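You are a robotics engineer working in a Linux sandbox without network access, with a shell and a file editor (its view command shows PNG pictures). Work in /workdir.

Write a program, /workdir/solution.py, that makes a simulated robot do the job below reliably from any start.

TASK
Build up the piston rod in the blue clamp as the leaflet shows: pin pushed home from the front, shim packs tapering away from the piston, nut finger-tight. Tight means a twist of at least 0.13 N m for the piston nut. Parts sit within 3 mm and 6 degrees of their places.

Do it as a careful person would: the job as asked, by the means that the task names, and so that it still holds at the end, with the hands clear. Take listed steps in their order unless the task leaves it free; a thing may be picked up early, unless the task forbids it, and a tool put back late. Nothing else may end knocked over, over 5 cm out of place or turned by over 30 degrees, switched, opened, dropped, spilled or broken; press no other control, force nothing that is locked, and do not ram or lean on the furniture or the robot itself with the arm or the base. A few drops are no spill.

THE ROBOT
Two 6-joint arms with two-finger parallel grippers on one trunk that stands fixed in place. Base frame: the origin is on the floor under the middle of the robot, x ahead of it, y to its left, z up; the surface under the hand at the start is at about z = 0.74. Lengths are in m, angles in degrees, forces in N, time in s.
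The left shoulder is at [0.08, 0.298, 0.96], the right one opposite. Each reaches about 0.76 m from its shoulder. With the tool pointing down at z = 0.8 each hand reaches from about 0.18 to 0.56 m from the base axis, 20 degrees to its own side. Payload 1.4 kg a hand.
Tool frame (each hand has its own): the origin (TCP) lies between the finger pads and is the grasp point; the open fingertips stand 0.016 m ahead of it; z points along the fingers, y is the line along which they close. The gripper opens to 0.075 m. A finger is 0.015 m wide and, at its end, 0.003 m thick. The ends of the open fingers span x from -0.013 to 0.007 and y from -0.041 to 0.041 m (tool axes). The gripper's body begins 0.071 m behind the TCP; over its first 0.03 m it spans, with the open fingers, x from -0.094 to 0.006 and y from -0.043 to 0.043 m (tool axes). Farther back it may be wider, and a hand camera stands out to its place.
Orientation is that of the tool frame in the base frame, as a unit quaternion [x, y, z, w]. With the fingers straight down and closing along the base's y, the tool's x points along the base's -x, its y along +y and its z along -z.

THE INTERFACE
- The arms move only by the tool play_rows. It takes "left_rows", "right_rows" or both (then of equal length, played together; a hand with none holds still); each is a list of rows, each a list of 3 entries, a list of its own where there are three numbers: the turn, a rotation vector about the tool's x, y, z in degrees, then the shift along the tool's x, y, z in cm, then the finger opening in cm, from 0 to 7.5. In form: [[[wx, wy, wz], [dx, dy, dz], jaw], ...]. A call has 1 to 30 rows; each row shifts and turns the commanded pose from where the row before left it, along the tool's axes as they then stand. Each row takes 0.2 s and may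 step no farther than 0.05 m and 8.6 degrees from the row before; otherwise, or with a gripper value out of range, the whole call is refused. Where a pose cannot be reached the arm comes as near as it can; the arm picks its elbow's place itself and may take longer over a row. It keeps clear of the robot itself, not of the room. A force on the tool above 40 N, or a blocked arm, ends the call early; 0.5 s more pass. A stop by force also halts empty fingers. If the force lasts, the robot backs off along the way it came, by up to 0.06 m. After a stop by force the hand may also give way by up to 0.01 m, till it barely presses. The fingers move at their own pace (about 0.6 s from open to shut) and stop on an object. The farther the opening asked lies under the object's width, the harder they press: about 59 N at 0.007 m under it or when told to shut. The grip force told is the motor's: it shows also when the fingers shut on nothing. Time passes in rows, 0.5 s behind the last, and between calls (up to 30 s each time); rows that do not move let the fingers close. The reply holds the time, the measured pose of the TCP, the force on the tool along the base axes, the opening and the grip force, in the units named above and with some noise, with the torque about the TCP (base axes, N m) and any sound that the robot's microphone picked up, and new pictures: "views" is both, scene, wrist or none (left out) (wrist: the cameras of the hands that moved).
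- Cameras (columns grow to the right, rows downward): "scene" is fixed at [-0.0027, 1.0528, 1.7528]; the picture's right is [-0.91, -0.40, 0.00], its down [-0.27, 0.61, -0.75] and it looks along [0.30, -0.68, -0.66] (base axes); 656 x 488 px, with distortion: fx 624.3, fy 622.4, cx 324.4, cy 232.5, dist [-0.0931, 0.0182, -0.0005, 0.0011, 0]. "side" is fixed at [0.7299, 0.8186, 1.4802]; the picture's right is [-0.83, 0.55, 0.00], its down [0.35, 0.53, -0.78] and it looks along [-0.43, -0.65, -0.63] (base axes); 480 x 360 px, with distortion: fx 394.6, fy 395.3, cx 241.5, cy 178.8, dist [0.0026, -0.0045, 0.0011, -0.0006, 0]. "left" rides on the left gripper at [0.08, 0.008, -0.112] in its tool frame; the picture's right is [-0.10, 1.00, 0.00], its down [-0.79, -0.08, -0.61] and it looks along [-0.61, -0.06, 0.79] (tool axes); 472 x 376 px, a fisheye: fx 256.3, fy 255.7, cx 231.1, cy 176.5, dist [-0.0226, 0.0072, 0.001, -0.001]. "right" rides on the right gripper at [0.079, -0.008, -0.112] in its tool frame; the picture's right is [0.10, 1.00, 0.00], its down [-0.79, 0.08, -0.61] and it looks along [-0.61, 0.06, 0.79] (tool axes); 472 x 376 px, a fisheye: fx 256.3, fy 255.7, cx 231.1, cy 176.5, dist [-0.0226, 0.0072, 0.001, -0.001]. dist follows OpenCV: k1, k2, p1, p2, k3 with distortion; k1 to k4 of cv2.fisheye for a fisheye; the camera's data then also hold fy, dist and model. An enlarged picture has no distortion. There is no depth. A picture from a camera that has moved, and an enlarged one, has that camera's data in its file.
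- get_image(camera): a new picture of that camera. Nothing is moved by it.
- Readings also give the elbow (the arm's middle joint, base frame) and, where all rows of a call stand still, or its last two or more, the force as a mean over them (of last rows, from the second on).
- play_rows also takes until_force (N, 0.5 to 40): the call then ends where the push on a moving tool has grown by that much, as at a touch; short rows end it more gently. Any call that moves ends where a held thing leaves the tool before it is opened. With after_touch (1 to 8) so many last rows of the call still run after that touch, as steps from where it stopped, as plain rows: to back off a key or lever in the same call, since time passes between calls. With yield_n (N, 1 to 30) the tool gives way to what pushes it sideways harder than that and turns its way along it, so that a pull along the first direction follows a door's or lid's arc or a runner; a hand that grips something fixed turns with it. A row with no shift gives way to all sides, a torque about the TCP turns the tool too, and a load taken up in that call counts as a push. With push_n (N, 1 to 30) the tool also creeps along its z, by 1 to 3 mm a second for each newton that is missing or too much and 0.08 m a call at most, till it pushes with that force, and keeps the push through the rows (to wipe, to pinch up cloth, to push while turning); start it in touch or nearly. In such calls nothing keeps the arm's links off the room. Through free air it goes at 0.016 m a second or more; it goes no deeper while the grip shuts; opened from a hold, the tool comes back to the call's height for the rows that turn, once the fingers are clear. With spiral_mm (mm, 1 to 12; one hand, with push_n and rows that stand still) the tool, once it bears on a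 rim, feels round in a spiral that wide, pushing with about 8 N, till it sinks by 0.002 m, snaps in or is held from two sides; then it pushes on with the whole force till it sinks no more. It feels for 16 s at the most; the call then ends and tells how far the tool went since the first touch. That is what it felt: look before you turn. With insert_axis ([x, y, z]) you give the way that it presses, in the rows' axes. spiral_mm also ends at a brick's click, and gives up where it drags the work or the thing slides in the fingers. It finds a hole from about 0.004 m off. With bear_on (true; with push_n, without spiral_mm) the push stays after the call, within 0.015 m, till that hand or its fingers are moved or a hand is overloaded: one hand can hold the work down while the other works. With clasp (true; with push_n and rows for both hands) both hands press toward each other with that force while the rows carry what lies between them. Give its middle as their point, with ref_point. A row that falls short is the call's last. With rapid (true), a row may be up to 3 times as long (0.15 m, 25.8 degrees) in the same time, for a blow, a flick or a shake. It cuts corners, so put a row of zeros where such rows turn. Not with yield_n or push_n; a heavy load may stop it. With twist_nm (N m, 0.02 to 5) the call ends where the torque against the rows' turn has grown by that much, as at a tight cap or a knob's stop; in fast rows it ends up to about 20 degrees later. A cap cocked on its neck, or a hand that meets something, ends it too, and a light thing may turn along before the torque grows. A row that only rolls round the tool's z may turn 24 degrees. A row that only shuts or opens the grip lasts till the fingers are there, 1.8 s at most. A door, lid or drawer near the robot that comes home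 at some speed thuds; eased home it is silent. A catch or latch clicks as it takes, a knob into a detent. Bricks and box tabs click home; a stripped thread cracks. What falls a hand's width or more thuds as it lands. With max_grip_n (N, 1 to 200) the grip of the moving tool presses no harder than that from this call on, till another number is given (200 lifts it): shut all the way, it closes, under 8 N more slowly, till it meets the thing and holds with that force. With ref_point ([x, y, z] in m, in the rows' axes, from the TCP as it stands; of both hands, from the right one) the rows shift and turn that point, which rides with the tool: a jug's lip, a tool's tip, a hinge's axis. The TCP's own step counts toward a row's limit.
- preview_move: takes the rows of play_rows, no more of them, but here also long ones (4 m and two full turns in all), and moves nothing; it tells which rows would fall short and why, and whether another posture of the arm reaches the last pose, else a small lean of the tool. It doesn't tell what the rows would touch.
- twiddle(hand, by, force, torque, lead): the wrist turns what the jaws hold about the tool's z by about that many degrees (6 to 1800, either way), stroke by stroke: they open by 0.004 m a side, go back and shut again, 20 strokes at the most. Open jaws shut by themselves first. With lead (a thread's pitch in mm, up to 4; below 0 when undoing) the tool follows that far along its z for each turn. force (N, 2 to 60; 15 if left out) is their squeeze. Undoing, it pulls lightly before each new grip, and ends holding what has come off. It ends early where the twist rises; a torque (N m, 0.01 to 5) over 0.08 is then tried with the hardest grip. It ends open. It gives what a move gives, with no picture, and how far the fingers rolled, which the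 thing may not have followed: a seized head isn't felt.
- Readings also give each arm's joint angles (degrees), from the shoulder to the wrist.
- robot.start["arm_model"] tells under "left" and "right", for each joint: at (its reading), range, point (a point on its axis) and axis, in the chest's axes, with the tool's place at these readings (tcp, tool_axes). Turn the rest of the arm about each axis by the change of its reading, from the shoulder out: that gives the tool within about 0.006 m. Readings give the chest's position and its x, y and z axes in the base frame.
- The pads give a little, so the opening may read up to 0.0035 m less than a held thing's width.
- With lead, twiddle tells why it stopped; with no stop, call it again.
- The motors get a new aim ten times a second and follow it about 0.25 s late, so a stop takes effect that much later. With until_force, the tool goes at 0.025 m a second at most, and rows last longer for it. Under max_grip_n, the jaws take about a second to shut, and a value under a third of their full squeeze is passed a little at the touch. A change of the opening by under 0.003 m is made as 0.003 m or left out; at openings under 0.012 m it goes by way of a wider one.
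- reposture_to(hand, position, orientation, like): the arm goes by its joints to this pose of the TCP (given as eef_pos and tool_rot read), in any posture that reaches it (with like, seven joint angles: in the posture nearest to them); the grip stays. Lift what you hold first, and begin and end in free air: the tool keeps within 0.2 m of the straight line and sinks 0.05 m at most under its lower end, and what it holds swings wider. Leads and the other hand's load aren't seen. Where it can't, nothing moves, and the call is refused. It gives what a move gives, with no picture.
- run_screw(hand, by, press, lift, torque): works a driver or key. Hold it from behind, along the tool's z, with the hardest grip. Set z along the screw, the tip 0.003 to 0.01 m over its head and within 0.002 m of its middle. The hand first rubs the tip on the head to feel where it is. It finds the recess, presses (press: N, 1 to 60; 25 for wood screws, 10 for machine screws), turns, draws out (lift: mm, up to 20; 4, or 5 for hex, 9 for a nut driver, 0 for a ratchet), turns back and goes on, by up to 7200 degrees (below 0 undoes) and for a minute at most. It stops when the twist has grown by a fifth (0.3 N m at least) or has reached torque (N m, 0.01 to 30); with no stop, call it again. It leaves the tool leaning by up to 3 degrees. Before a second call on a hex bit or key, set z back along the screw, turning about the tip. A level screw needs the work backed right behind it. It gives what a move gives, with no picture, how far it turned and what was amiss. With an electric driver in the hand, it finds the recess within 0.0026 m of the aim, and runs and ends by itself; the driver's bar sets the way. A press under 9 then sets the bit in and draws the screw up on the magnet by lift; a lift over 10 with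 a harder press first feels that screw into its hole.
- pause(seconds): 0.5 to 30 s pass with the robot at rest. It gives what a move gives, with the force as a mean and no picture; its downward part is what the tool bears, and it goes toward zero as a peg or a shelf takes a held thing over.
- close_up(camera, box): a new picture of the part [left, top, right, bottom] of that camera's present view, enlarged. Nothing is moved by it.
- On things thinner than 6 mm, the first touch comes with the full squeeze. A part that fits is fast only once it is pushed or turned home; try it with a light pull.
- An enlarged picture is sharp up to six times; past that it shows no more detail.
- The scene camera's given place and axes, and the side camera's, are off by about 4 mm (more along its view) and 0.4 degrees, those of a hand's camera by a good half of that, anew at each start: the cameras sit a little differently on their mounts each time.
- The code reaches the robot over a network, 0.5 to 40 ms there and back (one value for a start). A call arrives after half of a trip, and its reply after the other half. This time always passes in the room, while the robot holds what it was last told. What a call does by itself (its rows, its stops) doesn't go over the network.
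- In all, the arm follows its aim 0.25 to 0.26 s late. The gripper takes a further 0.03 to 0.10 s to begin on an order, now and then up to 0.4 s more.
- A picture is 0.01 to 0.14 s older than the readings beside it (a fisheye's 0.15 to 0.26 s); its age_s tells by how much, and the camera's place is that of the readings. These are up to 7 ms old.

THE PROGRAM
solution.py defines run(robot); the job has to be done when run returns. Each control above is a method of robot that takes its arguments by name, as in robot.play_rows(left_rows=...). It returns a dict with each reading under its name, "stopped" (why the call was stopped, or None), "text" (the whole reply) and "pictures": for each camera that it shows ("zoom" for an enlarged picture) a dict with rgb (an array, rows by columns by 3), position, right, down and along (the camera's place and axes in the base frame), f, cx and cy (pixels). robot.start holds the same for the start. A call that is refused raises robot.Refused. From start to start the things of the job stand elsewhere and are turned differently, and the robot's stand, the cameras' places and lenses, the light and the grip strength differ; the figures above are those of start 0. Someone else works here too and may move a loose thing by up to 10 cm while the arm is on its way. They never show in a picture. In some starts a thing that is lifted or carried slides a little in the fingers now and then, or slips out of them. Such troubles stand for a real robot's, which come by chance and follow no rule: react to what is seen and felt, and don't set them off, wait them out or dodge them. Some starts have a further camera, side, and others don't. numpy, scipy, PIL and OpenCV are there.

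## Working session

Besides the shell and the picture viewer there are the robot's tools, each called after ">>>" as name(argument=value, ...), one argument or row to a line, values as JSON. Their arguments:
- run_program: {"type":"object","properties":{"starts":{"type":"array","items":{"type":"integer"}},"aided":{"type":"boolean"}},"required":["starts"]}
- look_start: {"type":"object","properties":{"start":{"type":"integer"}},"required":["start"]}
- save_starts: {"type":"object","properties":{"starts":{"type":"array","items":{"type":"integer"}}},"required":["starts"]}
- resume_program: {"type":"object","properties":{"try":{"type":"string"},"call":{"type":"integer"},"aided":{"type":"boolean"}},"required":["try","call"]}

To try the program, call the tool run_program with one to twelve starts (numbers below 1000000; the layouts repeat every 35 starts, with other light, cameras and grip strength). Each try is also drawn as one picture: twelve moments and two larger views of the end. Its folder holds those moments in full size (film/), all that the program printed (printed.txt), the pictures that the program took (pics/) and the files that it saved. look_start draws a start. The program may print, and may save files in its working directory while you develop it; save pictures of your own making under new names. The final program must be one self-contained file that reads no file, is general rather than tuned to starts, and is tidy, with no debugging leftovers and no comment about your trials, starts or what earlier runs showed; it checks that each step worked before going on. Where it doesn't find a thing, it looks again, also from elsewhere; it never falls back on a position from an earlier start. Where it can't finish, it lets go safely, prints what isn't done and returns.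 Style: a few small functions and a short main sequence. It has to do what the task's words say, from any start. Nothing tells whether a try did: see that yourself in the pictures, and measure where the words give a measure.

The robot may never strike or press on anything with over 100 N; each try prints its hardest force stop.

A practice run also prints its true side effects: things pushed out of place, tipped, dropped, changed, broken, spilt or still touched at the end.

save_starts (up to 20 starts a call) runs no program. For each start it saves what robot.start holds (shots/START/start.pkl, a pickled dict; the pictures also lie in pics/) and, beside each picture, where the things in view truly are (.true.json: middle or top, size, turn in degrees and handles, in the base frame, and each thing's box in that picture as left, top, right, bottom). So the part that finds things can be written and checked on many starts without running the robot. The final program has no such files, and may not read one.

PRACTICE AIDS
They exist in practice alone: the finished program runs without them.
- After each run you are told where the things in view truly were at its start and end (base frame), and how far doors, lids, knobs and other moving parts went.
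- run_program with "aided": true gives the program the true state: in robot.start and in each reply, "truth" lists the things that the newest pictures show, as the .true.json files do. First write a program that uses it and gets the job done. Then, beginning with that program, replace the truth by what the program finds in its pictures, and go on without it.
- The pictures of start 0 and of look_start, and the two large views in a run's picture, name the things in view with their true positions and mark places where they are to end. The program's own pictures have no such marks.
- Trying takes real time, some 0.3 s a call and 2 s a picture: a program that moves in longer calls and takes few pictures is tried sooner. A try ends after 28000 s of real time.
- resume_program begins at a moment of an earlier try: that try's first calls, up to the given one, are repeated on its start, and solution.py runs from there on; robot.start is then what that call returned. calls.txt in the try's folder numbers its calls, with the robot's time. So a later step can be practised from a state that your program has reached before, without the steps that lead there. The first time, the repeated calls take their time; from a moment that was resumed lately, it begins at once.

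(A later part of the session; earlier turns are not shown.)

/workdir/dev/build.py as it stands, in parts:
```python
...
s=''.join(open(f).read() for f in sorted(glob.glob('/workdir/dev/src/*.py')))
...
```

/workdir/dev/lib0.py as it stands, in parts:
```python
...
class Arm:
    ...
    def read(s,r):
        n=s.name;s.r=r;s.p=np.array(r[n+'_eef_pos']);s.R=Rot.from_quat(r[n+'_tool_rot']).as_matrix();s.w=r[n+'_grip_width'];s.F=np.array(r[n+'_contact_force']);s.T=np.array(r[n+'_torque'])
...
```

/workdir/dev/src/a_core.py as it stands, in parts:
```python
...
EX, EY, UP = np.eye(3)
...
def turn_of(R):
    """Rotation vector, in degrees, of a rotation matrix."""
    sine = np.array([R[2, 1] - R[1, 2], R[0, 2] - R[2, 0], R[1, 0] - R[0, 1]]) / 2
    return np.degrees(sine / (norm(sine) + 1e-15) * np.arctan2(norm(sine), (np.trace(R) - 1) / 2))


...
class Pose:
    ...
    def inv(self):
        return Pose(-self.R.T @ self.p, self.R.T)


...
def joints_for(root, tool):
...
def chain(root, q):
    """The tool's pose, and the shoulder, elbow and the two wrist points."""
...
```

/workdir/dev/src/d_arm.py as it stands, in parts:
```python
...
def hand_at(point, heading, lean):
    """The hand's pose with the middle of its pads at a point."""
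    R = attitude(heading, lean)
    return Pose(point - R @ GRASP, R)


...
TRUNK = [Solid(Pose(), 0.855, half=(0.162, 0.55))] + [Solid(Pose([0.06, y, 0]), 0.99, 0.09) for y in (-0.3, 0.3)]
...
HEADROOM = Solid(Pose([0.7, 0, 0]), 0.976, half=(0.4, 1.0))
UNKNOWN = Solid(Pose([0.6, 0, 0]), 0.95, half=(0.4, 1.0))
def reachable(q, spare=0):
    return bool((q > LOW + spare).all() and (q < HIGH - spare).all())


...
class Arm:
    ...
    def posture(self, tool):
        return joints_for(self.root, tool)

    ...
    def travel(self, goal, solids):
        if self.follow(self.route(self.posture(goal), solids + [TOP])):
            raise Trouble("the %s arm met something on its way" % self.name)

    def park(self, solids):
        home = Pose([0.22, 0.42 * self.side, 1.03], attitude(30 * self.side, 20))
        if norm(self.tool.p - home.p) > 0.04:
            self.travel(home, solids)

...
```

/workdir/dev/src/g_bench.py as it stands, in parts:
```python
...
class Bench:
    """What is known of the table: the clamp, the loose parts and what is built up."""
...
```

```bash
cd /workdir/dev; cat build.py hooks.py y0.py y1.py dv.py feas.py t_find.py t_tiles.py jm.py tm.py truth.py
```

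```text
import sys,glob,base64,zlib,re
s=''.join(open(f).read() for f in sorted(glob.glob('/workdir/dev/src/*.py')))
if len(sys.argv)>1:
    s=s.replace('#~ ','')+'\n'+open('/workdir/dev/hooks.py').read()
    for a in sys.argv[1:]:
        if a.endswith('.pk'): s+='\nSTATE=%r\n'%base64.b64encode(zlib.compress(open(glob.glob('/workdir/runs/'+a)[0],'rb').read()))
        else: s+='\n'+open('/workdir/dev/'+a).read()
else: s=re.sub(r'(?m)^ *#~ .*\n','',s)
open('/workdir/solution.py','w').write(s.rstrip('\n')+'\n')
compile(s,'solution.py','exec')
import pickle, time
from PIL import Image
np.set_printoptions(precision=4,suppress=True,linewidth=200)
_L=open('log.txt','a'); _N=[0]; TAG=['cal']; SAVE=[True]; DEBUG=[]; _T=[0,time.time(),time.process_time()]; BARE=False
def log(*a): print(*a,file=_L,flush=True)
def now(): return '#%d t=%d real=%d cpu=%d'%(_N[0],_T[0],time.time()-_T[1],time.process_time()-_T[2])
def fmt(P): return str((P.p*1000).round(1))+str(turn_of(P.R).round(1))
def skip(bench,part): return BARE and part.on_rod and part is not bench.nut and (bench.loose.append(bench.loose.pop(bench.loose.index(part))) or True)
class Spy:
    def __init__(s,r): s._r=r; s.start=r.start; s.Refused=r.Refused; s.last=r.start
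    def __getattr__(s,n):
        f=getattr(s._r,n)
        def call(**k):
            r=f(**k);_N[0]+=1
            if 'left_eef_pos' in r:s.last=r;_T[0]=r['t']
            x=[l[:200] for l in r.get('text','').split('\n') if l and not l.startswith(('left_','right_','chest','t:','left joints','right joints','truth','stopped'))]
            if n not in('close_up','get_image') and (x or r.get('stopped')): log('  !#%d'%_N[0],n,{a:b for a,b in k.items() if 'rows' not in a},'STOP',r.get('stopped'),x)
            return r
        return call
_look=Arm.look
def _look2(self,point,half,*a,**k):
    v=_look(self,point,half,*a,**k);v.name='%04d_%s'%(_N[0],TAG[0])
    if SAVE[0]:
        pic=dict(v.lens,rgb=cv2.imencode('.jpg',v.rgb,[1,97,cv2.IMWRITE_JPEG_SAMPLING_FACTOR,cv2.IMWRITE_JPEG_SAMPLING_FACTOR_444])[1])
        pickle.dump(dict(pic=pic,cam=(v.pose.p,v.pose.R),tool=(self.tool.p,self.tool.R),w=self.width,point=point,arm=self.name,clear=np.packbits(v.clear),held=self.part and (self.held.p,self.held.R)),open(v.name+'.pkl','wb'))
    return v
Arm.look=_look2
_fit=fit
def fit(view,shape,pose,*a,**k):
    P,share=_fit(view,shape,pose,*a,**k)
    if hasattr(view,'name') and 'tile' not in view.name:
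        d=view.__dict__.setdefault('dots',{});d[getattr(shape,'__qualname__','s')]=(traced(view,shape,P)[1],share)
        im=(255*(view.rgb/255)**.8).astype(np.uint8)
        for i,(px,sh) in enumerate(d.values()):
            c=[(255,0,0),(0,255,0),(255,255,0)][i%3]
            for u in px:cv2.circle(im,(int(u[0]*16),int(u[1]*16)),17,c,-1,shift=4)
            cv2.putText(im,'%.2f'%sh,(5+70*i,460),0,.7,c,2)
        Image.fromarray(im).save(view.name+'.jpg',quality=80)
    return P,share
def show(arm,tag='',goal=None):
    t=arm.tool;r=arm.robot.last
    log(tag,'#%d'%_N[0],*(['err',((t.p-goal.p)*1000).round(1),'rot',turn_of(t.R@goal.R.T).round(1)] if goal else [t.p]),'F',arm.force,'w',arm.width,r[arm.name+'_grasp_force'])
def stash(b,name):
    r=b.arms[0].robot
    def enc(o):
        if isinstance(o,(Pose,Solid,Part,Arm,Bench)):return ('@',type(o).__name__,id(o),{k:enc(v) for k,v in o.__dict__.items() if k not in('robot','lens')})
        if isinstance(o,(list,tuple)):return type(o)(enc(v) for v in o)
        if isinstance(o,dict):return ('%',[(enc(k),enc(v)) for k,v in o.items()])
        return o
    pickle.dump((enc(b),_N[0],[dict(a.lens,rgb=np.zeros(a.lens['rgb'].shape,np.uint8)) for a in b.arms]),open(f'state_{name}.pk','wb'));log('STASH',name,now())
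def revive(robot):
    import base64,zlib
    e,n,L=pickle.loads(zlib.decompress(base64.b64decode(STATE)));_N[0]=n;seen={}
    def dec(o):
        if isinstance(o,tuple) and len(o)==4 and isinstance(o[0],str) and o[0]=='@':
            if o[2] not in seen:
                x=seen[o[2]]=object.__new__(globals()[o[1]]);x.__dict__.update({k:dec(v) for k,v in o[3].items()})
            return seen[o[2]]
        if isinstance(o,tuple) and len(o)==2 and isinstance(o[0],str) and o[0]=='%':return {dec(k):dec(v) for k,v in o[1]}
        if isinstance(o,(list,tuple)):return type(o)(dec(v) for v in o)
        return o
    b=dec(e)
    for a,l in zip(b.arms,L):a.robot=robot;a.lens=l;a.note(robot.start)
    return b
_play=Arm.play;_V=open('verbose.txt','a')
def _play2(self,poses,**o):
    a=self.read.p;c=self.aim.p;r=_play(self,poses,**o)
    print('#%d'%_N[0],self.name[0],TAG[0],'cmd',((poses[-1].p-c)*1e3).round(1),'went',((self.read.p-a)*1e3).round(1),'lead',((self.aim.p-self.read.p)*1e3).round(1),'F',self.force,'w',self.width,self.robot.last[self.name+'_grasp_force'],'T',self.torque,file=_V,flush=True)
    return r
Arm.play=_play2

BARE=True
_build=build
def build(bench):
    global TIGHT
    _build(bench)
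    log('STRIP TEST');TIGHT=.9;s=Spanner(bench);s.tighten();s.tighten()
import glob,pickle,sys,time
from PIL import Image
DEBUG=[]
TAG=['']
def log(*a):pass
def now():return ''
def show(*a):pass
def fmt(P): return str((P.p*1000).round(1))+str(turn_of(P.R).round(1))
exec(''.join(open(f).read() for f in sorted(glob.glob('/workdir/dev/src/*.py'))).replace('#~ ',''))
from mont import mont
np.set_printoptions(precision=4,suppress=True,linewidth=200)
def load(n):
    d=pickle.load(open(n if n.startswith('/') else '/workdir/runs/'+n+'.pkl','rb'))
    if 'pic' in d and d['pic']['rgb'].ndim<3:d['pic']['rgb']=cv2.imdecode(d['pic']['rgb'],1)
    return d
def drawn(view,*pairs):
    im=(255*(view.rgb/255)**.75).astype(np.uint8)
    for k,(shape,pose) in enumerate(pairs):
        for u in traced(view,shape,pose)[1]:cv2.circle(im,(int(u[0]*16),int(u[1]*16)),15,[(255,0,0),(0,255,0),(255,255,0)][k%3],-1,shift=4)
    return im

def view_of(n):
    d=load(n);v=View(d['pic'],Pose(*d['cam']));v.d=d;v.tool=Pose(*d['tool'])
    if 'clear' in d:v.clear=np.unpackbits(d['clear'])[:v.clear.size].reshape(v.clear.shape)
    return v
def files(run,pat): return sorted(glob.glob(f'/workdir/runs/{run}*/{pat}.pkl'))
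def measure(v,shape,pose,w=3):
    pts,px,nn=traced(v,shape,pose);st=np.arange(-w,w+.01,.25)
    e=contrast(v,px[:,None]+st[:,None]*nn[:,None],nn[:,None]*.7);k=e.argmax(1)
    return st[k],e.max(1),px
def multi(views,make,x0,pose0,scale,rigid=False,its=6,w0=8,tilt=.3):
    """fits shape parameters x and one pose per view (or one for all)"""
    x=np.array(x0,float);poses=list(pose0);n=len(x)
    for w in np.geomspace(w0,1.5,its):
        rows=[];rhs=[]
        for i,v in enumerate(views):
            sh=make(x);pts,px,nn=traced(v,sh,poses[i]);g,c,_=measure(v,sh,poses[i],w);wt=np.clip((c-.15)/.5,0,1)/(1+(g/(.5*w))**2)*(abs(g)<w-.3)
            J=np.zeros((len(px),n+6*len(views)))
            for k in range(n):
                y=x.copy();y[k]+=.15;p2,q2,n2=traced(v,make(y),poses[i]);j=np.argmin(norm(px[:,None]-q2[None],axis=-1)+20*(1-abs(nn@n2.T)),1)
                J[:,k]=np.clip(((q2[j]-px)*(n2[j]*np.sign((n2[j]*nn).sum(1))[:,None]+nn)/2).sum(1)/.15,-20,20)
            P=poses[i];mv=[np.cross(a,pts-P.p)*np.pi/180 for a in np.eye(3)]+list(np.eye(3)*.001);o=n+(0 if rigid else 6*i)
            J[:,o:o+6]=np.array([((v.project(pts+1e-3*m)-px)*nn).sum(1)*1e3 for m in mv]).T
            rows.append(J*wt[:,None]);rhs.append(g*wt)
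        A=np.vstack(rows);b=np.concatenate(rhs);D=np.r_[1/np.array(scale,float),np.tile([1/tilt,1/tilt,.1,.05,.05,.05],len(views))]
        d=np.linalg.lstsq(np.vstack([A,np.diag(D)]),np.r_[b,D*np.r_[np.array(x0)-x,np.zeros(6*len(views))]],rcond=None)[0];x=x+d[:n]
        for i in range(len(views)):
            e=d[n+(0 if rigid else 6*i):][:6];poses[i]=Pose(poses[i].p+e[3:]*.001,turn(e[:3])@poses[i].R)
    return x,poses,np.sqrt(np.mean((b-A@d)**2))
from t_tiles import *
import json
C=json.load(open('clamps.json'))
class R: pass
def layout(s):
    r=R();r.start=start(s);b=Bench(r);P=places(s);P['nut washer']=P['small black washer']
    P['rod']=P['pin']@Pin.socket
    b.loose.remove(b.nut)
    for p in b.loose:p.pose=P[p.name];b.stands[p]=p.stand()
    return b
if __name__=='__main__':
  for s in map(int,sys.argv[1:]):
    b=layout(s);out=[];t=time.time()
    for p in list(b.loose):
        try:
            a,tk,put=plan(b,p);lean=round(np.degrees(np.arccos(-tk.R[2,2])));out.append(a.name[0]+('%d'%lean if lean!=45 else ''))
        except Trouble:out.append('%s:NONE(%.2f,%.2f)'%(p.name,*p.pose.p[:2]))
        b.note_fitted(p)
    S=Spanner(b)
    print(s,b.clamp.p[:2],' '.join(out),'|',S.arm.name,S.sweep,S.lean,'t %.0f'%(time.time()-t),flush=True)
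from t_tiles import *
for d,s in SETS:
    if len(sys.argv)>1 and str(s) not in sys.argv[1:]:continue
    V=tiles_of(d);P=places(s);P['nut washer']=P['small black washer'];parts=[Pin(),Nut()]+rings();DEBUG.clear();t=time.time()
    c=Pose(*pickle.load(open(f'/workdir/runs/{d}/clamp.pk','rb'))) if s else Pose([.48,.09,.74])
    F=find_parts(V,[(p,p.rest) for p in parts],[Solid(c,.76,0,(.05,.07))]);o='== start %d t %.1f'%(s,time.time()-t)
    for p in parts:
        ref=P[p.name].p if p.name in P else F[p].p if p in F else UP*0
        rows=[(norm((r[2].p-ref)[:2])<.026,r[1]) for r in DEBUG if r[0]==p.name]
        T=max([r for ok,r in rows if ok],default=0);W=max([r for ok,r in rows if not ok],default=0);good=p in F and norm((F[p].p-ref)[:2])<.026
        if not good or T<1 or W>T-.1:o+='\n  %-20s %s true %.2f false %.2f %s'%(p.name,'ok' if good else 'BAD',T,W,p in F and F[p].p.round(3))
        if p.name=='pin' and good:o+='  yaw err %.1f'%(bearing(F[p].R[:,0])-bearing(P[p.name].R[:,0]))
    print(o)
from dv import *
from truth import *
N={'bump washer':'bump washer','bump rubber':'bump rubber','end cover':'end cover','seal head':'seal head','rod seal':'rod seal','seal keeper':'seal keeper','spring':'top-out spring','spring collar':'spring collar','stop plate':'stop plate','small blue shims':'small shim pack','piston':'banded piston','medium silver shims':'medium shim pack','rod':'eyed piston rod','pin':'clamp pin'}
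def places(s):
    T=truth(s%35);tr=lambda n:[t for t in T if t['name']==n][0]
    P={k:Pose(level(tr(v)['centre'],tr(v)['foot_top_z'][0]),turn(UP*(tr(v)['yaw']+90))) for k,v in N.items()}
    P['pin']=P['pin']@Pose([-.009,0,.011])
    o=P['bump washer'].p;u=(P['medium silver shims'].p-o)/2;w=P['small blue shims'].p-o
    for k,(i,j) in {'small black washer':(1,0),'large silver shims':(1,1),'small silver shims':(0,2),'large blue shims':(2,2)}.items():P[k]=Pose(o+u*i+w*j)
    return P
def tiles_of(d):
    V=[]
    for f in sorted(glob.glob(f'/workdir/runs/{d}/*_tile.pkl')):
        v=view_of(f);fg=FINGER[FINGER[:,2]>-.05]+EY*v.d['w']/2
        for c in (fg,fg*[1,-1,1]):v.hide(v.tool(c))
        v.target=v.d['point'];v.arm=v.d['arm'];v.name=f.split('/')[-1][:3];V.append(v)
    return V
SETS=[(f'028_start{s}',s) for s in (5,21,30,2,14,16,20)]+[('010_start0',0)]
if __name__=='__main__':
    out=[]
    for d,s in SETS:
        V=tiles_of(d);P=places(s)
        tab={a:np.median(np.vstack([v.rgb[::8,::8].reshape(-1,3) for v in V if v.arm==a]),0) for a in('left','right')};print(s,tab)
        for part in rings():
            for v in V:
                g=Pose(P[part.name].p)
                if norm((g.p-v.target)[:2])>.15 or not v.inside(v.project(g(circle(UP*0,part.radius+.01)[:,:3]))).all():continue
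                t=time.time();pose,sh=locate(v,part.shape,g,[.7,.7,8,.008,.008,.003],part.spins);t=time.time()-t
                r={'bump rubber':.0097,'spring':.0098,'seal head':.017}.get(part.name,(part.radius+(.008 if part.name in('bump washer','end cover','rod seal','seal keeper','spring collar') else .0055))/2)
                c=v.colours(pose(circle(UP*part.height,r)[:,:3]))
                out.append((s,part.name,v.name,sh,pose.p,pose.p-g.p,c.mean(0),tab[v.arm],t))
    pickle.dump(out,open('/workdir/tmp/cols.pk','wb'))
    for part in rings():
        o=[x for x in out if x[1]==part.name];sh=np.array([x[3] for x in o]);g=[x for x in o if x[3]>.6]
        c=np.sqrt(np.array([x[6] for x in g])+4)/np.sqrt(np.array([x[7] for x in g])+4);raw=np.log(np.array([x[6] for x in g])+10);rel=raw-np.log(np.array([x[7] for x in g])+10)
        f=lambda l:np.c_[l.mean(1),l[:,0]-l[:,1],l[:,2]-l[:,1]]
        print('%-20s'%part.name,len(o),'share',np.percentile(sh,[0,20,50]).round(2),'rgb',np.median([x[6] for x in g],0).round(),'rel',f(rel).mean(0).round(2),f(rel).std(0).round(2),'raw sd',f(raw).std(0).round(2),'t %.2f'%np.mean([x[8] for x in o]))
# python3 jm.py out cols scale run pattern...   (montage of fit overlays, upright)
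from dv import *
fs=sorted({f for p in sys.argv[5:] for f in glob.glob(f'/workdir/runs/{sys.argv[4]}*/{p}.pkl')})
ims=[]
for f in fs:
    j=f[:-4]+'.jpg'
    im=np.array(Image.open(j)) if glob.glob(j) else (255*(load(f)['pic']['rgb']/255)**.8).astype(np.uint8)
    im=im[::-1,::-1].copy();im[:34,-210:]=im[:34,-210:][::-1,::-1].copy();cv2.putText(im,f.split('/')[-1][:-4],(4,462),0,.8,(255,0,255),2);ims.append(im)
mont(ims,'/workdir/tmp/'+sys.argv[1],int(sys.argv[2]),float(sys.argv[3]))
import sys,glob,os,time
for r in sys.argv[1:]:
  for d in glob.glob(f'/workdir/runs/{r}*'):
    T={int(l.split()[0]):float(l.split()[1]) for l in open(d+'/calls.txt') if l.split() and l.split()[0].isdigit()}
    F=sorted((os.path.getmtime(f),os.path.basename(f)) for f in glob.glob(d+'/[0-9]*.pkl'))
    if not F:continue
    print(d[14:],'built',time.strftime('%H:%M:%S',time.gmtime(os.path.getmtime(d+'/solution.py'))),'first',time.strftime('%H:%M:%S',time.gmtime(F[0][0])),'last',time.strftime('%H:%M:%S',time.gmtime(F[-1][0])),'end',time.strftime('%H:%M:%S',time.gmtime(os.path.getmtime(d+'/film'))) if os.path.exists(d+'/film') else '')
    k=max(1,len(F)//4)
    for a,b in zip(F[::k],F[k::k]):
        i,j=int(a[1].split('_')[0]),int(b[1].split('_')[0])
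        if i in T and j in T:print('   ',a[1][:-4],'->',j,'calls',j-i,'pics',k,'robot %.0f real %.0f'%(T[j]-T[i],b[0]-a[0]))
import json,glob,pickle
def truth(s):
    T={}
    for f in glob.glob(f'/workdir/shots/{s}/pics/*.true.json'):
        for t in json.load(open(f))['things']: T[(t['name'],tuple(t['centre']))]=t
    return list(T.values())
def start(s): return pickle.load(open(f'/workdir/shots/{s}/start.pkl','rb'))
```

```bash
cd /workdir
cd runs; for s in 4 6; do echo "=== $s"; grep -v "stops so far" 029_start$s/log.txt | cut -c1-230 | head -70; done
```

```text
=== 4
cal left True 8 [ 0.4252 -0.0202  0.74  ] [-0.   0.4  0.   1.3  0.8 -0.4]
cal right True 8 [ 0.4244 -0.0214  0.74  ] [-0.8 -0.1  0.7  1.9  0.5 -4.7]
cal worst [1.2 1.5 1.7 0.4 0.2 0.4]
survey #102 t=110 real=251 cpu=46 missing [] {'pin': [0.465, 0.189, 0.772], 'bump washer': [0.464, -0.266, 0.755], 'bump rubber': [0.275, -0.02, 0.74], 'end cover': [0.384, -0.165, 0.735], 'seal head': [0.249, 0.078, 0.738], 'rod 
== rod 0 #102 t=110 real=251 cpu=46
 plan right [56. 67. 54.  3.  7. -5.] [ 36.  15. 133. -24.   3.  -2.]
 sight [4.4 1.6 3.6][-0.1  0.2 -4.1] 0.69 col 0.0
 sight [-1.4  2.3  0.6][ 0.3 -0.7  5. ] 0.62 col 0.0
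 grip #114 err [ 0.4 -0.4 -1. ] rot [ 0.   0.  -0.4] F [-0.6 -0.6  0.1] w 0.0133 56.3
 narrow [ 0.4  0.9 -0.2][ 0.6 -0.6  0.2] 0.75 wide [-0.8  0.  -0.2][-0.6  1.2  0.5] 0.66
 in hand [ 0.4  0.9 -0.2][ 0.6 -0.6  0.2] 0.75
 mark [0.8 2.3 1.3][ 0.4 -0.5  0.1] 0.7
 in hand [ 0.2  0.1 -0.1][ 0.1 -0.1  0.6] 0.79
 mark [ 0.7 -0.5  0.2][ 0.5 -0.5  0.3] 0.72
 hover #147 err [ 0.2 -0.6  3.5] rot [0.1 0.2 0.2] F [-2.2 -0.8 -3.5] w 0.0133 55.9
 slid 0 0 left 27.0 #150 err [0.8 0.8 0.2] rot [ 0.2 -0.2  0.1] F [ 0.8  0.8 -5. ] w 0.0133 56.1
 hover #153 err [-0.  -0.   3.7] rot [0.1 0.  0.3] F [ 0.  -0.2 -2.6] w 0.0133 56.1
 slid 1 0 left 27.7 #156 err [1.3 1.  1. ] rot [ 0.1 -0.1  0.2] F [ 0.8 -1.1 -2.6] w 0.0133 55.7
 hover #164 err [0.2 0.6 4.2] rot [ 0.2 -0.2  0.2] F [-0.8 -0.4 -2.5] w 0.0133 56.1
 slid -1 0 left 0.5 #169 err [  2.2   1.6 -26.5] rot [ 0.3 -0.5  0. ] F [ 0.   0.1 -2.1] w 0.0133 56.3
 mark [-0.7 -0.2 -0.8][ 0.2 -0.5 -0. ] 0.69
 seat [ 0.1 -0.1  0.1][ 0.1  0.1 -2.9] 0.75
STASH rod #175 t=204 real=343 cpu=49
== pin 0 #175 t=204 real=343 cpu=49
 plan right [ 55.  66.  53.  27. -18.  24.] [ 55.  24. 123.   8. -30.  48.]
 sight [ 2.6 -0.7  1.7][-0.1 -0.5  0.9] 0.86 col 1.0
 sight [-1.2  0.6 -0.7][ 0.1 -0.1  0.1] 0.74 col 2.7
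 grip #191 err [ 0.3  0.4 -0.8] rot [-0.1 -0.1 -0.2] F [ 1.2  1.7 -0.1] w 0.0203 55.9
  !#196 play_rows {} STOP None ["right hand out of reach, approached as far as the arm can: row 9 (row 9: the arm would meet the robot's body; short by 0.03 m and 0.0 degrees)"]
 in hand [0.8 0.3 0.5][ 0.1 -0.3  0.6] 0.8
 mark [-3.4 -0.5  0.8][0.1 0.3 0.1] 0.63
  !#201 play_rows {} STOP None ["right hand out of reach, approached as far as the arm can: row 1 (row 1: the arm would meet the robot's body; short by 0.007 m and 0.0 degrees)"]
  !#202 play_rows {} STOP None ["right hand out of reach, approached as far as the arm can: row 1 (row 1: the arm would meet the robot's body; short by 0.007 m and 0.0 degrees)"]
  !#203 play_rows {} STOP None ["right hand out of reach, approached as far as the arm can: row 1 (row 1: the arm would meet the robot's body; short by 0.008 m and 0.0 degrees)"]
  !#204 play_rows {} STOP None ["right hand out of reach, approached as far as the arm can: row 1 (row 1: the arm would meet the robot's body; short by 0.008 m and 0.0 degrees)"]
  !#205 play_rows {} STOP None ["right hand out of reach, approached as far as the arm can: row 1 (row 1: the arm would meet the robot's body; short by 0.008 m and 0.0 degrees)"]
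  !#206 play_rows {} STOP None ["right hand out of reach, approached as far as the arm can: row 1 (row 1: the arm would meet the robot's body; short by 0.008 m and 0.0 degrees)"]
  !#207 play_rows {} STOP None ["right hand out of reach, approached as far as the arm can: row 1 (row 1: the arm would meet the robot's body; short by 0.007 m and 0.0 degrees)"]
  !#208 play_rows {} STOP None ["right hand out of reach, approached as far as the arm can: row 1 (row 1: the arm would meet the robot's body; short by 0.008 m and 0.0 degrees)"]
 in hand [ 0.4 -0.  -0.1][-0.   0.  -0.1] 0.78
 mark [-0.1 -0.2  0.1][-0.   0.5  0.2] 0.64
  !#213 play_rows {} STOP None ["right hand out of reach, approached as far as the arm can: row 1 (row 1: the arm would meet the robot's body; short by 0.008 m and 0.0 degrees)"]
  !#214 play_rows {} STOP None ["right hand out of reach, approached as far as the arm can: row 1 (row 1: the arm would meet the robot's body; short by 0.008 m and 0.0 degrees)"]
  !#215 play_rows {} STOP None ["right hand out of reach, approached as far as the arm can: row 1 (row 1: the arm would meet the robot's body; short by 0.008 m and 0.0 degrees)"]
  !#216 play_rows {} STOP None ["right hand out of reach, approached as far as the arm can: row 1 (row 1: the arm would meet the robot's body; short by 0.008 m and 0.0 degrees)"]
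  !#217 play_rows {} STOP None ["right hand out of reach, approached as far as the arm can: row 1 (row 1: the arm would meet the robot's body; short by 0.008 m and 0.0 degrees)"]
  !#218 play_rows {} STOP None ["right hand out of reach, approached as far as the arm can: row 1 (row 1: the arm would meet the robot's body; short by 0.008 m and 0.0 degrees)"]
  !#219 play_rows {} STOP None ["right hand out of reach, approached as far as the arm can: row 1 (row 1: the arm would meet the robot's body; short by 0.008 m and 0.0 degrees)"]
  !#220 play_rows {} STOP None ["right hand out of reach, approached as far as the arm can: row 1 (row 1: the arm would meet the robot's body; short by 0.008 m and 0.0 degrees)"]
 hover #220 err [-12.9  -2.   22.2] rot [-0.8 -0.3  0.6] F [ 0.2  1.3 -0.7] w 0.0203 55.5
 slid 0 0 left 29.7 #227 err [16.6 -4.  20.4] rot [-1.   1.3  0.9] F [-0.1 -0.6 -0.9] w 0.0203 55.6
 hover #230 err [-3.6  0.2 -0.3] rot [-0.1 -0.3 -0.1] F [0.3 0.  0. ] w 0.0203 56.2
 slid 1 0 left 46.5 #235 err [ 0.4 -3.5 -5.7] rot [-1.1  0.9  0.1] F [ 0.4  1.3 -0.3] w 0.0203 55.8
 hover #237 err [-3.2  0.1  0.4] rot [ 0.  -0.2 -0.1] F [1.4 1.3 0.2] w 0.0203 56.5
 slid -1 0 left 46.1 #242 err [ 0.7 -3.3 -3.1] rot [-0.9  1.1  0.4] F [-0.2  0.6 -1.2] w 0.0203 56.4
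 hover #245 err [-3.8  0.2  0.5] rot [ 0.2 -0.2  0.2] F [ 0.6  1.6 -1. ] w 0.0203 56.1
 slid 2 0 left 32.0 #251 err [15.8 -0.8 -1.9] rot [-0.4  1.3  0.4] F [ 0.8  0.  -0.4] w 0.0203 56.7
 hover #257 err [-3.4  0.  -0.5] rot [ 0.3 -0.4 -0.2] F [ 0.2  0.9 -0.1] w 0.0203 56.2
 slid -2 0 left 26.9 #263 err [18.9 -3.  -5. ] rot [-0.5  1.   0.1] F [ 0.3  1.6 -1.4] w 0.0203 55.6
 hover #266 err [-3.7  0.   0.4] rot [-0.2 -0.1  0.1] F [ 0.1  0.2 -0.7] w 0.0203 55.7
 slid 0 1 left 0.9 #272 err [48.1  7.8  5.5] rot [1.4 0.  0.7] F [-1.1  0.4  0.6] w 0.0203 56.0
 mark [ 1.9 -2.2 -1.2][-0.   0.4 -0.3] 0.71
 seat [16.9 -0.8  0.6][-0.   0.3  0.5] 0.18
 mark [1.7 1.9 0.1][ 0.5 -0.2  0.2] 0.71
 seat [10.1 -0.2 -0.8][ 0.  -0.3  3.4] 0.2
== pin 1 #283 t=297 real=447 cpu=52
survey #331 t=341 real=536 cpu=99 missing ['pin'] {}
TROUBLE no clear way for the left arm #349 t=384 real=565 cpu=99
 mark [ 0.   0.2 -0.5][ 0.5 -0.3  0. ] 0.74
 seat [ 9.5  0.3 -0.7][ 0.  -0.3  6.4] 0.19
=== 6
cal left True 8 [0.3745 0.0254 0.74  ] [-0.   0.5 -0.   0.5 -2.   4.3]
cal right True 8 [0.3797 0.0284 0.74  ] [-1.   0.4  0.4  1.2  0.  -1.8]
cal worst [2.  3.1 1.2 0.5 0.4 0.8]
survey #102 t=108 real=252 cpu=45 missing [] {'pin': [0.412, 0.245, 0.771], 'bump washer': [0.463, -0.178, 0.756], 'bump rubber': [0.31, 0.447, 0.737], 'end cover': [0.494, -0.022, 0.736], 'seal head': [0.303, 0.131, 0.738], 'rod 
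== rod 0 #102 t=108 real=252 cpu=45
 plan left [ 14.  22. 136. -27. -34.  26.] [-56.  19. 121.   8.  50. -50.]
 sight [ 0.2  5.5 -0.9][ 0.7 -0.   0.7] 0.67 col 0.0
 sight [ 0.8  0.2 -0.5][ 0.2  0.4 -0.3] 0.52 col 0.0
 grip #111 err [ 0.5 -0.1 -0.2] rot [0.2 0.3 0.1] F [-0.6  0.1  1.2] w 0.0135 57.2
 in hand [ 2.2 -0.4 -0.7][-0.6 -0.5 -0.2] 0.78
 mark [-0.2  1.5  0.7][0.5 0.8 0.8] 0.66
 in hand [-0.2 -0.2 -0. ][-0.3  1.2  0.3] 0.87
 mark [0.1 0.  0.4][0.5 0.4 0.8] 0.73
 hover #138 err [-0.3  0.3  3.5] rot [ 0.1 -0.  -0.3] F [ 0.   0.1 -1.8] w 0.0135 56.7
 slid 0 0 left 26.8 #141 err [ 1.  -0.2 -0. ] rot [ 0.2 -0.5 -0.4] F [-2.1  0.5 -1. ] w 0.0135 56.5
 hover #144 err [-0.  -0.5  3.8] rot [0.1 0.5 0.2] F [-0.9  0.5 -4.4] w 0.0135 56.9
 slid 1 0 left 28.3 #147 err [ 1.2 -2.6  1.8] rot [-0.5  0.   0.3] F [ 0.2  0.  -4. ] w 0.0135 57.5
 hover #155 err [-0.5  0.1  2.9] rot [ 0.   0.3 -0.2] F [-0.5 -0.8 -3.3] w 0.0135 57.5
 slid -1 0 left 0.2 #162 err [  1.2   0.5 -26.1] rot [-0.5 -0.5  0.1] F [ 0.8  0.1 -2. ] w 0.0135 57.0
 mark [-1.  -0.5 -0.8][0.6 0.6 0.9] 0.74
 seat [ 0.1  0.  -0. ][ 0.1 -0.   0.1] 0.88
  !#168 play_rows {} STOP None ["left hand out of reach, approached as far as the arm can: row 4 (row 4: the arm would meet the robot's body; short by 0.018 m and 0.0 degrees)"]
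STASH rod #168 t=193 real=335 cpu=47
== pin 0 #168 t=193 real=335 cpu=47
 plan left [  1.  17. 143. -11. -23.  33.] [-60.  19. 131.   8.  32. -53.]
 sight [ 2.2  2.2 -2.4][-0.   0.4 -0.1] 0.86 col 1.8
 sight [ 0.  -0.6 -0.4][-0.   0.1 -0. ] 0.69 col 4.0
 grip #177 err [-0.4 -0.2 -1. ] rot [-0.1 -0.1  0.1] F [-0.1 -0.6  0.6] w 0.0203 57.4
TROUBLE no clear way for the left arm #180 t=207 real=354 cpu=54
 hover #186 err [0.1 0.1 3.2] rot [-0.   0.2 -0.1] F [-0.6 -0.4  0.3] w 0.0203 56.4
 slid 0 0 left 0.3 #189 err [ 2.7 -1.1 -5.7] rot [-0.1 -0.  -0.1] F [-0.6 -0.1  1.3] w 0.0203 56.8
 mark [ 2.3 -2.5 -0.4][-0.1 -0.4 -0.3] 0.74
 seat [-2.7 -0.8  1.1][-0.   0.5  6.1] 0.14
== pin 1 #196 t=227 real=373 cpu=55
survey #244 t=271 real=464 cpu=103 missing [] {'spring collar': [0.193, 0.299, 0.738]}
 plan left [  1.  18. 142. -11. -23.  32.] [-60.  20. 130.   8.  32. -53.]
 sight [0.8 3.  0.3][0.  0.3 0.1] 0.84 col 1.9
 sight [-0.2 -0.7 -0.4][0.  0.  0.5] 0.62 col 4.0
 grip #253 err [0.1 0.5 0.2] rot [-0.   0.2 -0.1] F [-0.1 -0.9  0.2] w 0.0203 57.0
TROUBLE no clear way for the left arm #256 t=314 real=503 cpu=109
 hover #259 err [ 0.  -0.3  3.3] rot [ 0.2  0.2 -0.1] F [-0.9  0.6  0.2] w 0.0203 57.0
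 slid 0 0 left -0.1 #261 err [ 1.4 -1.3 -6.1] rot [ 0.1  0.1 -0.1] F [-0.7  0.1  1.2] w 0.0203 56.5
 mark [-1.9  2.   0.5][ 0.2 -0.1  0. ] 0.58
 seat [-5.2  0.1  0.6][ 0.   0.2 -5.8] 0.07
== pin 2 #268 t=331 real=520 cpu=110
survey #316 t=374 real=603 cpu=154 missing [] {'pin': [0.426, 0.239, 0.758]}
TROUBLE it lies out of reach #316 t=374 real=603 cpu=154
== pin 3 #316 t=374 real=603 cpu=154
survey #363 t=445 real=703 cpu=191 missing [] {'pin': [0.416, 0.241, 0.77]}
 plan left [  1.  18. 142. -11. -23.  32.] [-60.  19. 131.   8.  32. -53.]
 sight [ 2.   2.8 -1.1][ 0.   0.6 -0.1] 0.91 col 1.6
 sight [ 0.1 -0.6 -0.7][0.  0.3 0.3] 0.62 col 4.0
 grip #372 err [-0.2 -0.  -0.6] rot [ 0.2 -0.2  0.2] F [-0.2 -0.1 -0.2] w 0.0293 57.0
TROUBLE the grip missed it #374 t=487 real=727 cpu=192
END #375 t=490 real=728 cpu=192
```

```bash
cd /workdir; cat dev/clamps.json | head -c 1500; echo; grep -h "robot's body" runs/*/log.txt | cut -c1-260 | sort | uniq | head -40
```

```text
{"0": [0.47962672811059903, 0.108889400921659], "1": [0.42321216126900196, -0.06313813615333772], "2": [0.5224472769409038, 0.1131633835457706], "3": [0.4776878612716763, 0.03354142581888253], "4": [0.43214667580534616, -0.028610006854009606], "5": [0.4375101763907734, -0.017165535956580713], "6": [0.3851036315323295, 0.03169884853852967], "7": [0.4252372413793103, 0.08515724137931036], "8": [0.4865916083916084, -0.02815524475524478], "9": [0.43523404255319154, 0.03231260229132571], "10": [0.574843277645187, 0.029260143198090727], "11": [0.46321358490566034, -0.019257358490566034], "12": [0.43302317880794705, -0.020718543046357618], "13": [0.42833089579524686, 0.079709323583181], "14": [0.533322463768116, 0.011858695652173956], "15": [0.37906322229775663, 0.08767233174711087], "16": [0.5295089477451682, 0.08193271295633503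], "17": [0.4738839738941262, 0.12745322697606964], "18": [0.4300571428571429, 0.01608067226890758], "19": [0.3778477157360406, 0.1262617033276932], "20": [0.37302569169960476, 0.07655928853754945], "21": [0.5102334217506631, -0.011685676392572897], "22": [0.43142709867452134, -0.07830927835051543], "23": [0.4376896877956481, 0.030340586565752115], "24": [0.49160160427807487, -0.02220454545454542], "25": [0.4819796875, 0.1343328125], "26": [0.4773386138613861, 0.06571353135313529], "27": [0.483034375, 0.03476093750000003], "28": [0.4860858585858586, 0.03213299663299668], "29": [0.5351131428571428, 0.13239428571428574], "30": [0.5160422641509435, 0.1290430188
  !#168 play_rows {} STOP None ["left hand out of reach, approached as far as the arm can: row 4 (row 4: the arm would meet the robot's body; short by 0.018 m and 0.0 degrees)"]
  !#180 play_rows {} STOP None ["left hand out of reach, approached as far as the arm can: row 11 (row 11: the arm would meet the robot's body; short by 0.025 m and 0.0 degrees)"]
  !#185 play_rows {} STOP None ["left hand out of reach, approached as far as the arm can: row 1 (row 1: the arm would meet the robot's body; short by 0.008 m and 0.0 degrees)"]
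  !#186 play_rows {} STOP None ["left hand out of reach, approached as far as the arm can: row 1 (row 1: the arm would meet the robot's body; short by 0.008 m and 0.0 degrees)"]
  !#187 play_rows {} STOP None ["left hand out of reach, approached as far as the arm can: row 1 (row 1: the arm would meet the robot's body; short by 0.007 m and 0.0 degrees)"]
  !#188 play_rows {} STOP None ["left hand out of reach, approached as far as the arm can: row 1 (row 1: the arm would meet the robot's body; short by 0.008 m and 0.0 degrees)"]
  !#189 play_rows {} STOP None ["left hand out of reach, approached as far as the arm can: row 1 (row 1: the arm would meet the robot's body; short by 0.008 m and 0.0 degrees)"]
  !#190 play_rows {} STOP None ["left hand out of reach, approached as far as the arm can: row 1 (row 1: the arm would meet the robot's body; short by 0.008 m and 0.0 degrees)"]
  !#191 play_rows {} STOP None ["left hand out of reach, approached as far as the arm can: row 1 (row 1: the arm would meet the robot's body; short by 0.008 m and 0.0 degrees)"]
  !#192 play_rows {} STOP None ["left hand out of reach, approached as far as the arm can: row 1 (row 1: the arm would meet the robot's body; short by 0.007 m and 0.0 degrees)"]
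  !#196 play_rows {} STOP None ["right hand out of reach, approached as far as the arm can: row 9 (row 9: the arm would meet the robot's body; short by 0.03 m and 0.0 degrees)"]
  !#197 play_rows {} STOP None ["left hand out of reach, approached as far as the arm can: row 1 (row 1: the arm would meet the robot's body; short by 0.009 m and 0.0 degrees)"]
  !#198 play_rows {} STOP None ["left hand out of reach, approached as far as the arm can: row 1 (row 1: the arm would meet the robot's body; short by 0.008 m and 0.0 degrees)"]
  !#199 play_rows {} STOP None ["left hand out of reach, approached as far as the arm can: row 1 (row 1: the arm would meet the robot's body; short by 0.008 m and 0.0 degrees)"]
  !#200 play_rows {} STOP None ["left hand out of reach, approached as far as the arm can: row 1 (row 1: the arm would meet the robot's body; short by 0.008 m and 0.0 degrees)"]
  !#201 play_rows {} STOP None ["left hand out of reach, approached as far as the arm can: row 1 (row 1: the arm would meet the robot's body; short by 0.008 m and 0.0 degrees)"]
  !#201 play_rows {} STOP None ["right hand out of reach, approached as far as the arm can: row 1 (row 1: the arm would meet the robot's body; short by 0.007 m and 0.0 degrees)"]
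  !#202 play_rows {} STOP None ["left hand out of reach, approached as far as the arm can: row 1 (row 1: the arm would meet the robot's body; short by 0.009 m and 0.0 degrees)"]
  !#202 play_rows {} STOP None ["right hand out of reach, approached as far as the arm can: row 1 (row 1: the arm would meet the robot's body; short by 0.007 m and 0.0 degrees)"]
  !#203 play_rows {} STOP None ["left hand out of reach, approached as far as the arm can: row 1 (row 1: the arm would meet the robot's body; short by 0.008 m and 0.0 degrees)"]
  !#203 play_rows {} STOP None ["right hand out of reach, approached as far as the arm can: row 1 (row 1: the arm would meet the robot's body; short by 0.008 m and 0.0 degrees)"]
  !#204 play_rows {} STOP None ["left hand out of reach, approached as far as the arm can: row 1 (row 1: the arm would meet the robot's body; short by 0.009 m and 0.0 degrees)"]
  !#204 play_rows {} STOP None ["right hand out of reach, approached as far as the arm can: row 1 (row 1: the arm would meet the robot's body; short by 0.008 m and 0.0 degrees)"]
  !#205 play_rows {} STOP None ["right hand out of reach, approached as far as the arm can: row 1 (row 1: the arm would meet the robot's body; short by 0.008 m and 0.0 degrees)"]
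  !#206 play_rows {} STOP None ["right hand out of reach, approached as far as the arm can: row 1 (row 1: the arm would meet the robot's body; short by 0.008 m and 0.0 degrees)"]
  !#207 play_rows {} STOP None ["right hand out of reach, approached as far as the arm can: row 1 (row 1: the arm would meet the robot's body; short by 0.007 m and 0.0 degrees)"]
  !#208 play_rows {} STOP None ["right hand out of reach, approached as far as the arm can: row 1 (row 1: the arm would meet the robot's body; short by 0.008 m and 0.0 degrees)"]
  !#213 play_rows {} STOP None ["right hand out of reach, approached as far as the arm can: row 1 (row 1: the arm would meet the robot's body; short by 0.008 m and 0.0 degrees)"]
  !#214 play_rows {} STOP None ["right hand out of reach, approached as far as the arm can: row 1 (row 1: the arm would meet the robot's body; short by 0.008 m and 0.0 degrees)"]
  !#215 play_rows {} STOP None ["right hand out of reach, approached as far as the arm can: row 1 (row 1: the arm would meet the robot's body; short by 0.008 m and 0.0 degrees)"]
  !#216 play_rows {} STOP None ["right hand out of reach, approached as far as the arm can: row 1 (row 1: the arm would meet the robot's body; short by 0.008 m and 0.0 degrees)"]
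  !#217 play_rows {} STOP None ["right hand out of reach, approached as far as the arm can: row 1 (row 1: the arm would meet the robot's body; short by 0.008 m and 0.0 degrees)"]
  !#218 play_rows {} STOP None ["right hand out of reach, approached as far as the arm can: row 1 (row 1: the arm would meet the robot's body; short by 0.008 m and 0.0 degrees)"]
  !#219 play_rows {} STOP None ["right hand out of reach, approached as far as the arm can: row 1 (row 1: the arm would meet the robot's body; short by 0.008 m and 0.0 degrees)"]
  !#220 play_rows {} STOP None ["right hand out of reach, approached as far as the arm can: row 1 (row 1: the arm would meet the robot's body; short by 0.008 m and 0.0 degrees)"]
  !#274 play_rows {} STOP None ["left hand out of reach, approached as far as the arm can: row 1 (row 1: the arm would meet the robot's body; short by 0.006 m and 1.0 degrees)"]
  !#275 play_rows {} STOP None ["left hand out of reach, approached as far as the arm can: row 1 (row 1: the arm would meet the robot's body; short by 0.009 m and 1.0 degrees)"]
  !#276 play_rows {} STOP None ["left hand out of reach, approached as far as the arm can: row 1 (row 1: the arm would meet the robot's body; short by 0.008 m and 1.0 degrees)"]
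  !#277 play_rows {} STOP None ["left hand out of reach, approached as far as the arm can: row 1 (row 1: the arm would meet the robot's body; short by 0.009 m and 1.0 degrees)"]
  !#278 play_rows {} STOP None ["left hand out of reach, approached as far as the arm can: row 1 (row 1: the arm would meet the robot's body; short by 0.008 m and 1.0 degrees)"]
```

```bash
cd /workdir/dev; cat > z1.py <<'E'
def run(robot):
    b=Bench(robot);out=[]
    b.arms[1].park([UNKNOWN]);b.arms[0].park([UNKNOWN])
    for arm in b.arms:
        arm.travel(hand_at(np.array([.40,.15*arm.side,1.0]),0,40),[HEADROOM])
        for y,h,lean,z in itertools.product((-.05,.08,.25,.45),(0,-45,45),(0,15,28,40,57),(.755,.79,.82,.85,.88)):
            if arm.side<0 and (h or y not in(.08,)):continue
            a=hand_at(np.array([.40,y*arm.side,z]),h,lean)
            qa=arm.posture(a)
            if not reachable(qa,2):continue
            xs=[x for x in np.arange(.40,.1,-.01)]
            n=next((k for k,x in enumerate(xs) if not reachable(arm.posture(a+EX*(x-.4)),1)),len(xs))
            if n<6:continue
            e=a+EX*(xs[n-1]-.4)
            poses=[chain(arm.nominal,q)[0] for q in np.linspace(joints_for(arm.nominal,arm.aim),qa,7)[1:]]+[e]
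            steps=[p.inv@q for p,q in zip([arm.aim]+poses,poses)]
            rows=[[turn_of(s.R).tolist(),(s.p*100).tolist(),2.0] for s in steps]
            try:t=robot.preview_move(**{arm.name+'_rows':rows})['text']
            except robot.Refused as r:t='REF '+str(r)
            out.append((arm.name,y,h,lean,z,xs[n-1],t))
        arm.park([UNKNOWN])
    pickle.dump(out,open('prev.pk','wb'))
E
python3 build.py z1.py
```

```text
(no output)
```

>>> run_program(
  starts=[0],
)

```text
start 0: the program crashed; ended at 2 s after 1 calls; force stops 0; side effects: none; picture: runs/030_start0/film.png
truly, at the start (base frame, m): eyed piston rod middle [0.516, 0.453, 0.852], turned -101.0 degrees; clamp pin middle [0.497, 0.355, 0.772], turned -101.0 degrees; bump washer middle [0.486, -0.106, 0.763], turned -54.0 degrees; bump rubber middle [0.287, 0.233, 0.755], turned -47.0 degrees; end cover middle [0.366, 0.159, 0.746], turned 50.0 degrees; seal head middle [0.673, 0.283, 0.751], turned 22.0 degrees; rod seal middle [0.314, 0.071, 0.744], turned -46.0 degrees; seal keeper middle [0.411, -0.249, 0.763], turned -54.0 degrees; top-out spring middle [0.327, 0.471, 0.755], turned 113.0 degrees; spring collar middle [0.311, 0.351, 0.744], turned -98.0 degrees; stop plate middle [0.512, -0.265, 0.764], turned -54.0 degrees; small shim pack middle [0.528, -0.164, 0.763], turned -54.0 degrees; large shim pack middle [0.454, -0.307, 0.763], turned -54.0 degrees; banded piston middle [0.388, 0.3, 0.747], turned 71.0 degrees; large shim pack middle [0.47, -0.206, 0.763], turned -54.0 degrees; medium shim pack middle [0.369, -0.19, 0.763], turned -54.0 degrees
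truly, at the end (base frame, m): eyed piston rod middle [0.516, 0.453, 0.852], turned -101.0 degrees; clamp pin middle [0.497, 0.355, 0.772], turned -101.0 degrees; bump washer middle [0.486, -0.106, 0.763], turned -54.0 degrees; bump rubber middle [0.287, 0.233, 0.755], turned -47.0 degrees; end cover middle [0.366, 0.159, 0.746], turned 50.0 degrees; seal head middle [0.673, 0.283, 0.751], turned 22.0 degrees; rod seal middle [0.314, 0.071, 0.744], turned -46.0 degrees; seal keeper middle [0.411, -0.249, 0.763], turned -54.0 degrees; top-out spring middle [0.327, 0.471, 0.755], turned 113.0 degrees; spring collar middle [0.311, 0.351, 0.744], turned -98.0 degrees; stop plate middle [0.512, -0.265, 0.764], turned -54.0 degrees; small shim pack middle [0.528, -0.164, 0.763], turned -54.0 degrees; large shim pack middle [0.454, -0.307, 0.763], turned -54.0 degrees; banded piston middle [0.388, 0.3, 0.747], turned 71.0 degrees; large shim pack middle [0.47, -0.206, 0.763], turned -54.0 degrees; medium shim pack middle [0.369, -0.19, 0.763], turned -54.0 degrees
Traceback (most recent call last):
  File "solution.py", line 1485, in run
    b.arms[1].park([UNKNOWN]);b.arms[0].park([UNKNOWN])
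    ~~~~~~~~~~~~~~^^^^^^^^^^^
  File "solution.py", line 626, in park
    self.travel(home, solids)
    ~~~~~~~~~~~^^^^^^^^^^^^^^
  File "solution.py", line 620, in travel
    if self.follow(self.route(self.posture(goal), solids + [TOP])):
       ~~~~~~~~~~~^^^^^^^^^^^^^^^^^^^^^^^^^^^^^^^^^^^^^^^^^^^^^^^^
  File "solution.py", line 539, in follow
    return self.play(poses)
           ~~~~~~~~~^^^^^^^
  File "solution.py", line 1479, in _play2
    print('#%d'%_N[0],self.name[0],TAG[0],'cmd',((poses[-1].p-c)*1e3).round(1),'went',((self.read.p-a)*1e3).round(1),'lead',((self.aim.p-self.read.p)*1e3).round(1),'F',self.force,'w',self.width,self.robot.last[self.name+'_grasp_force'],'T',self.torque,file=_V,flush=True)
                                                                                                                                                                                                  ~~~~~~~~~~~~~~~^^^^^^^^^^^^^^^^^^^^^^^^^^
TypeError: 'function' object is not subscriptable
```

```bash
cd /workdir/dev; sed -i 's/    b=Bench(robot);out=\[\]/    robot=Spy(robot);b=Bench(robot);out=[]/' z1.py
python3 - <<'E'
s=open('hooks.py').read()
s=s.replace("'truth','stopped'))]","'truth','stopped')) and 'stops so far' not in l]").replace("not in('close_up','get_image')","not in('close_up','get_image','preview_move')")
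open('hooks.py','w').write(s)
E
python3 build.py z1.py
```

```text
(no output)
```

>>> run_program(
  starts=[0],
)

```text
start 0: the program ran to its end; ended at 23 s after 312 calls; force stops 0; side effects: none; picture: runs/031_start0/film.png
truly, at the start (base frame, m): eyed piston rod middle [0.516, 0.453, 0.852], turned -101.0 degrees; clamp pin middle [0.497, 0.355, 0.772], turned -101.0 degrees; bump washer middle [0.486, -0.106, 0.763], turned -54.0 degrees; bump rubber middle [0.287, 0.233, 0.755], turned -47.0 degrees; end cover middle [0.366, 0.159, 0.746], turned 50.0 degrees; seal head middle [0.673, 0.283, 0.751], turned 22.0 degrees; rod seal middle [0.314, 0.071, 0.744], turned -46.0 degrees; seal keeper middle [0.411, -0.249, 0.763], turned -54.0 degrees; top-out spring middle [0.327, 0.471, 0.755], turned 113.0 degrees; spring collar middle [0.311, 0.351, 0.744], turned -98.0 degrees; stop plate middle [0.512, -0.265, 0.764], turned -54.0 degrees; small shim pack middle [0.528, -0.164, 0.763], turned -54.0 degrees; large shim pack middle [0.454, -0.307, 0.763], turned -54.0 degrees; banded piston middle [0.388, 0.3, 0.747], turned 71.0 degrees; large shim pack middle [0.47, -0.206, 0.763], turned -54.0 degrees; medium shim pack middle [0.369, -0.19, 0.763], turned -54.0 degrees
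truly, at the end (base frame, m): eyed piston rod middle [0.516, 0.453, 0.852], turned -101.0 degrees; clamp pin middle [0.497, 0.355, 0.772], turned -101.0 degrees; bump washer middle [0.486, -0.106, 0.763], turned -54.0 degrees; bump rubber middle [0.287, 0.233, 0.755], turned -47.0 degrees; end cover middle [0.366, 0.159, 0.746], turned 50.0 degrees; seal head middle [0.673, 0.283, 0.751], turned 22.0 degrees; rod seal middle [0.314, 0.071, 0.744], turned -46.0 degrees; seal keeper middle [0.411, -0.249, 0.763], turned -54.0 degrees; top-out spring middle [0.327, 0.471, 0.755], turned 113.0 degrees; spring collar middle [0.311, 0.351, 0.744], turned -98.0 degrees; stop plate middle [0.512, -0.265, 0.764], turned -54.0 degrees; small shim pack middle [0.528, -0.164, 0.763], turned -54.0 degrees; large shim pack middle [0.454, -0.307, 0.763], turned -54.0 degrees; banded piston middle [0.388, 0.3, 0.747], turned 71.0 degrees; large shim pack middle [0.47, -0.206, 0.763], turned -54.0 degrees; medium shim pack middle [0.369, -0.19, 0.763], turned -54.0 degrees
```

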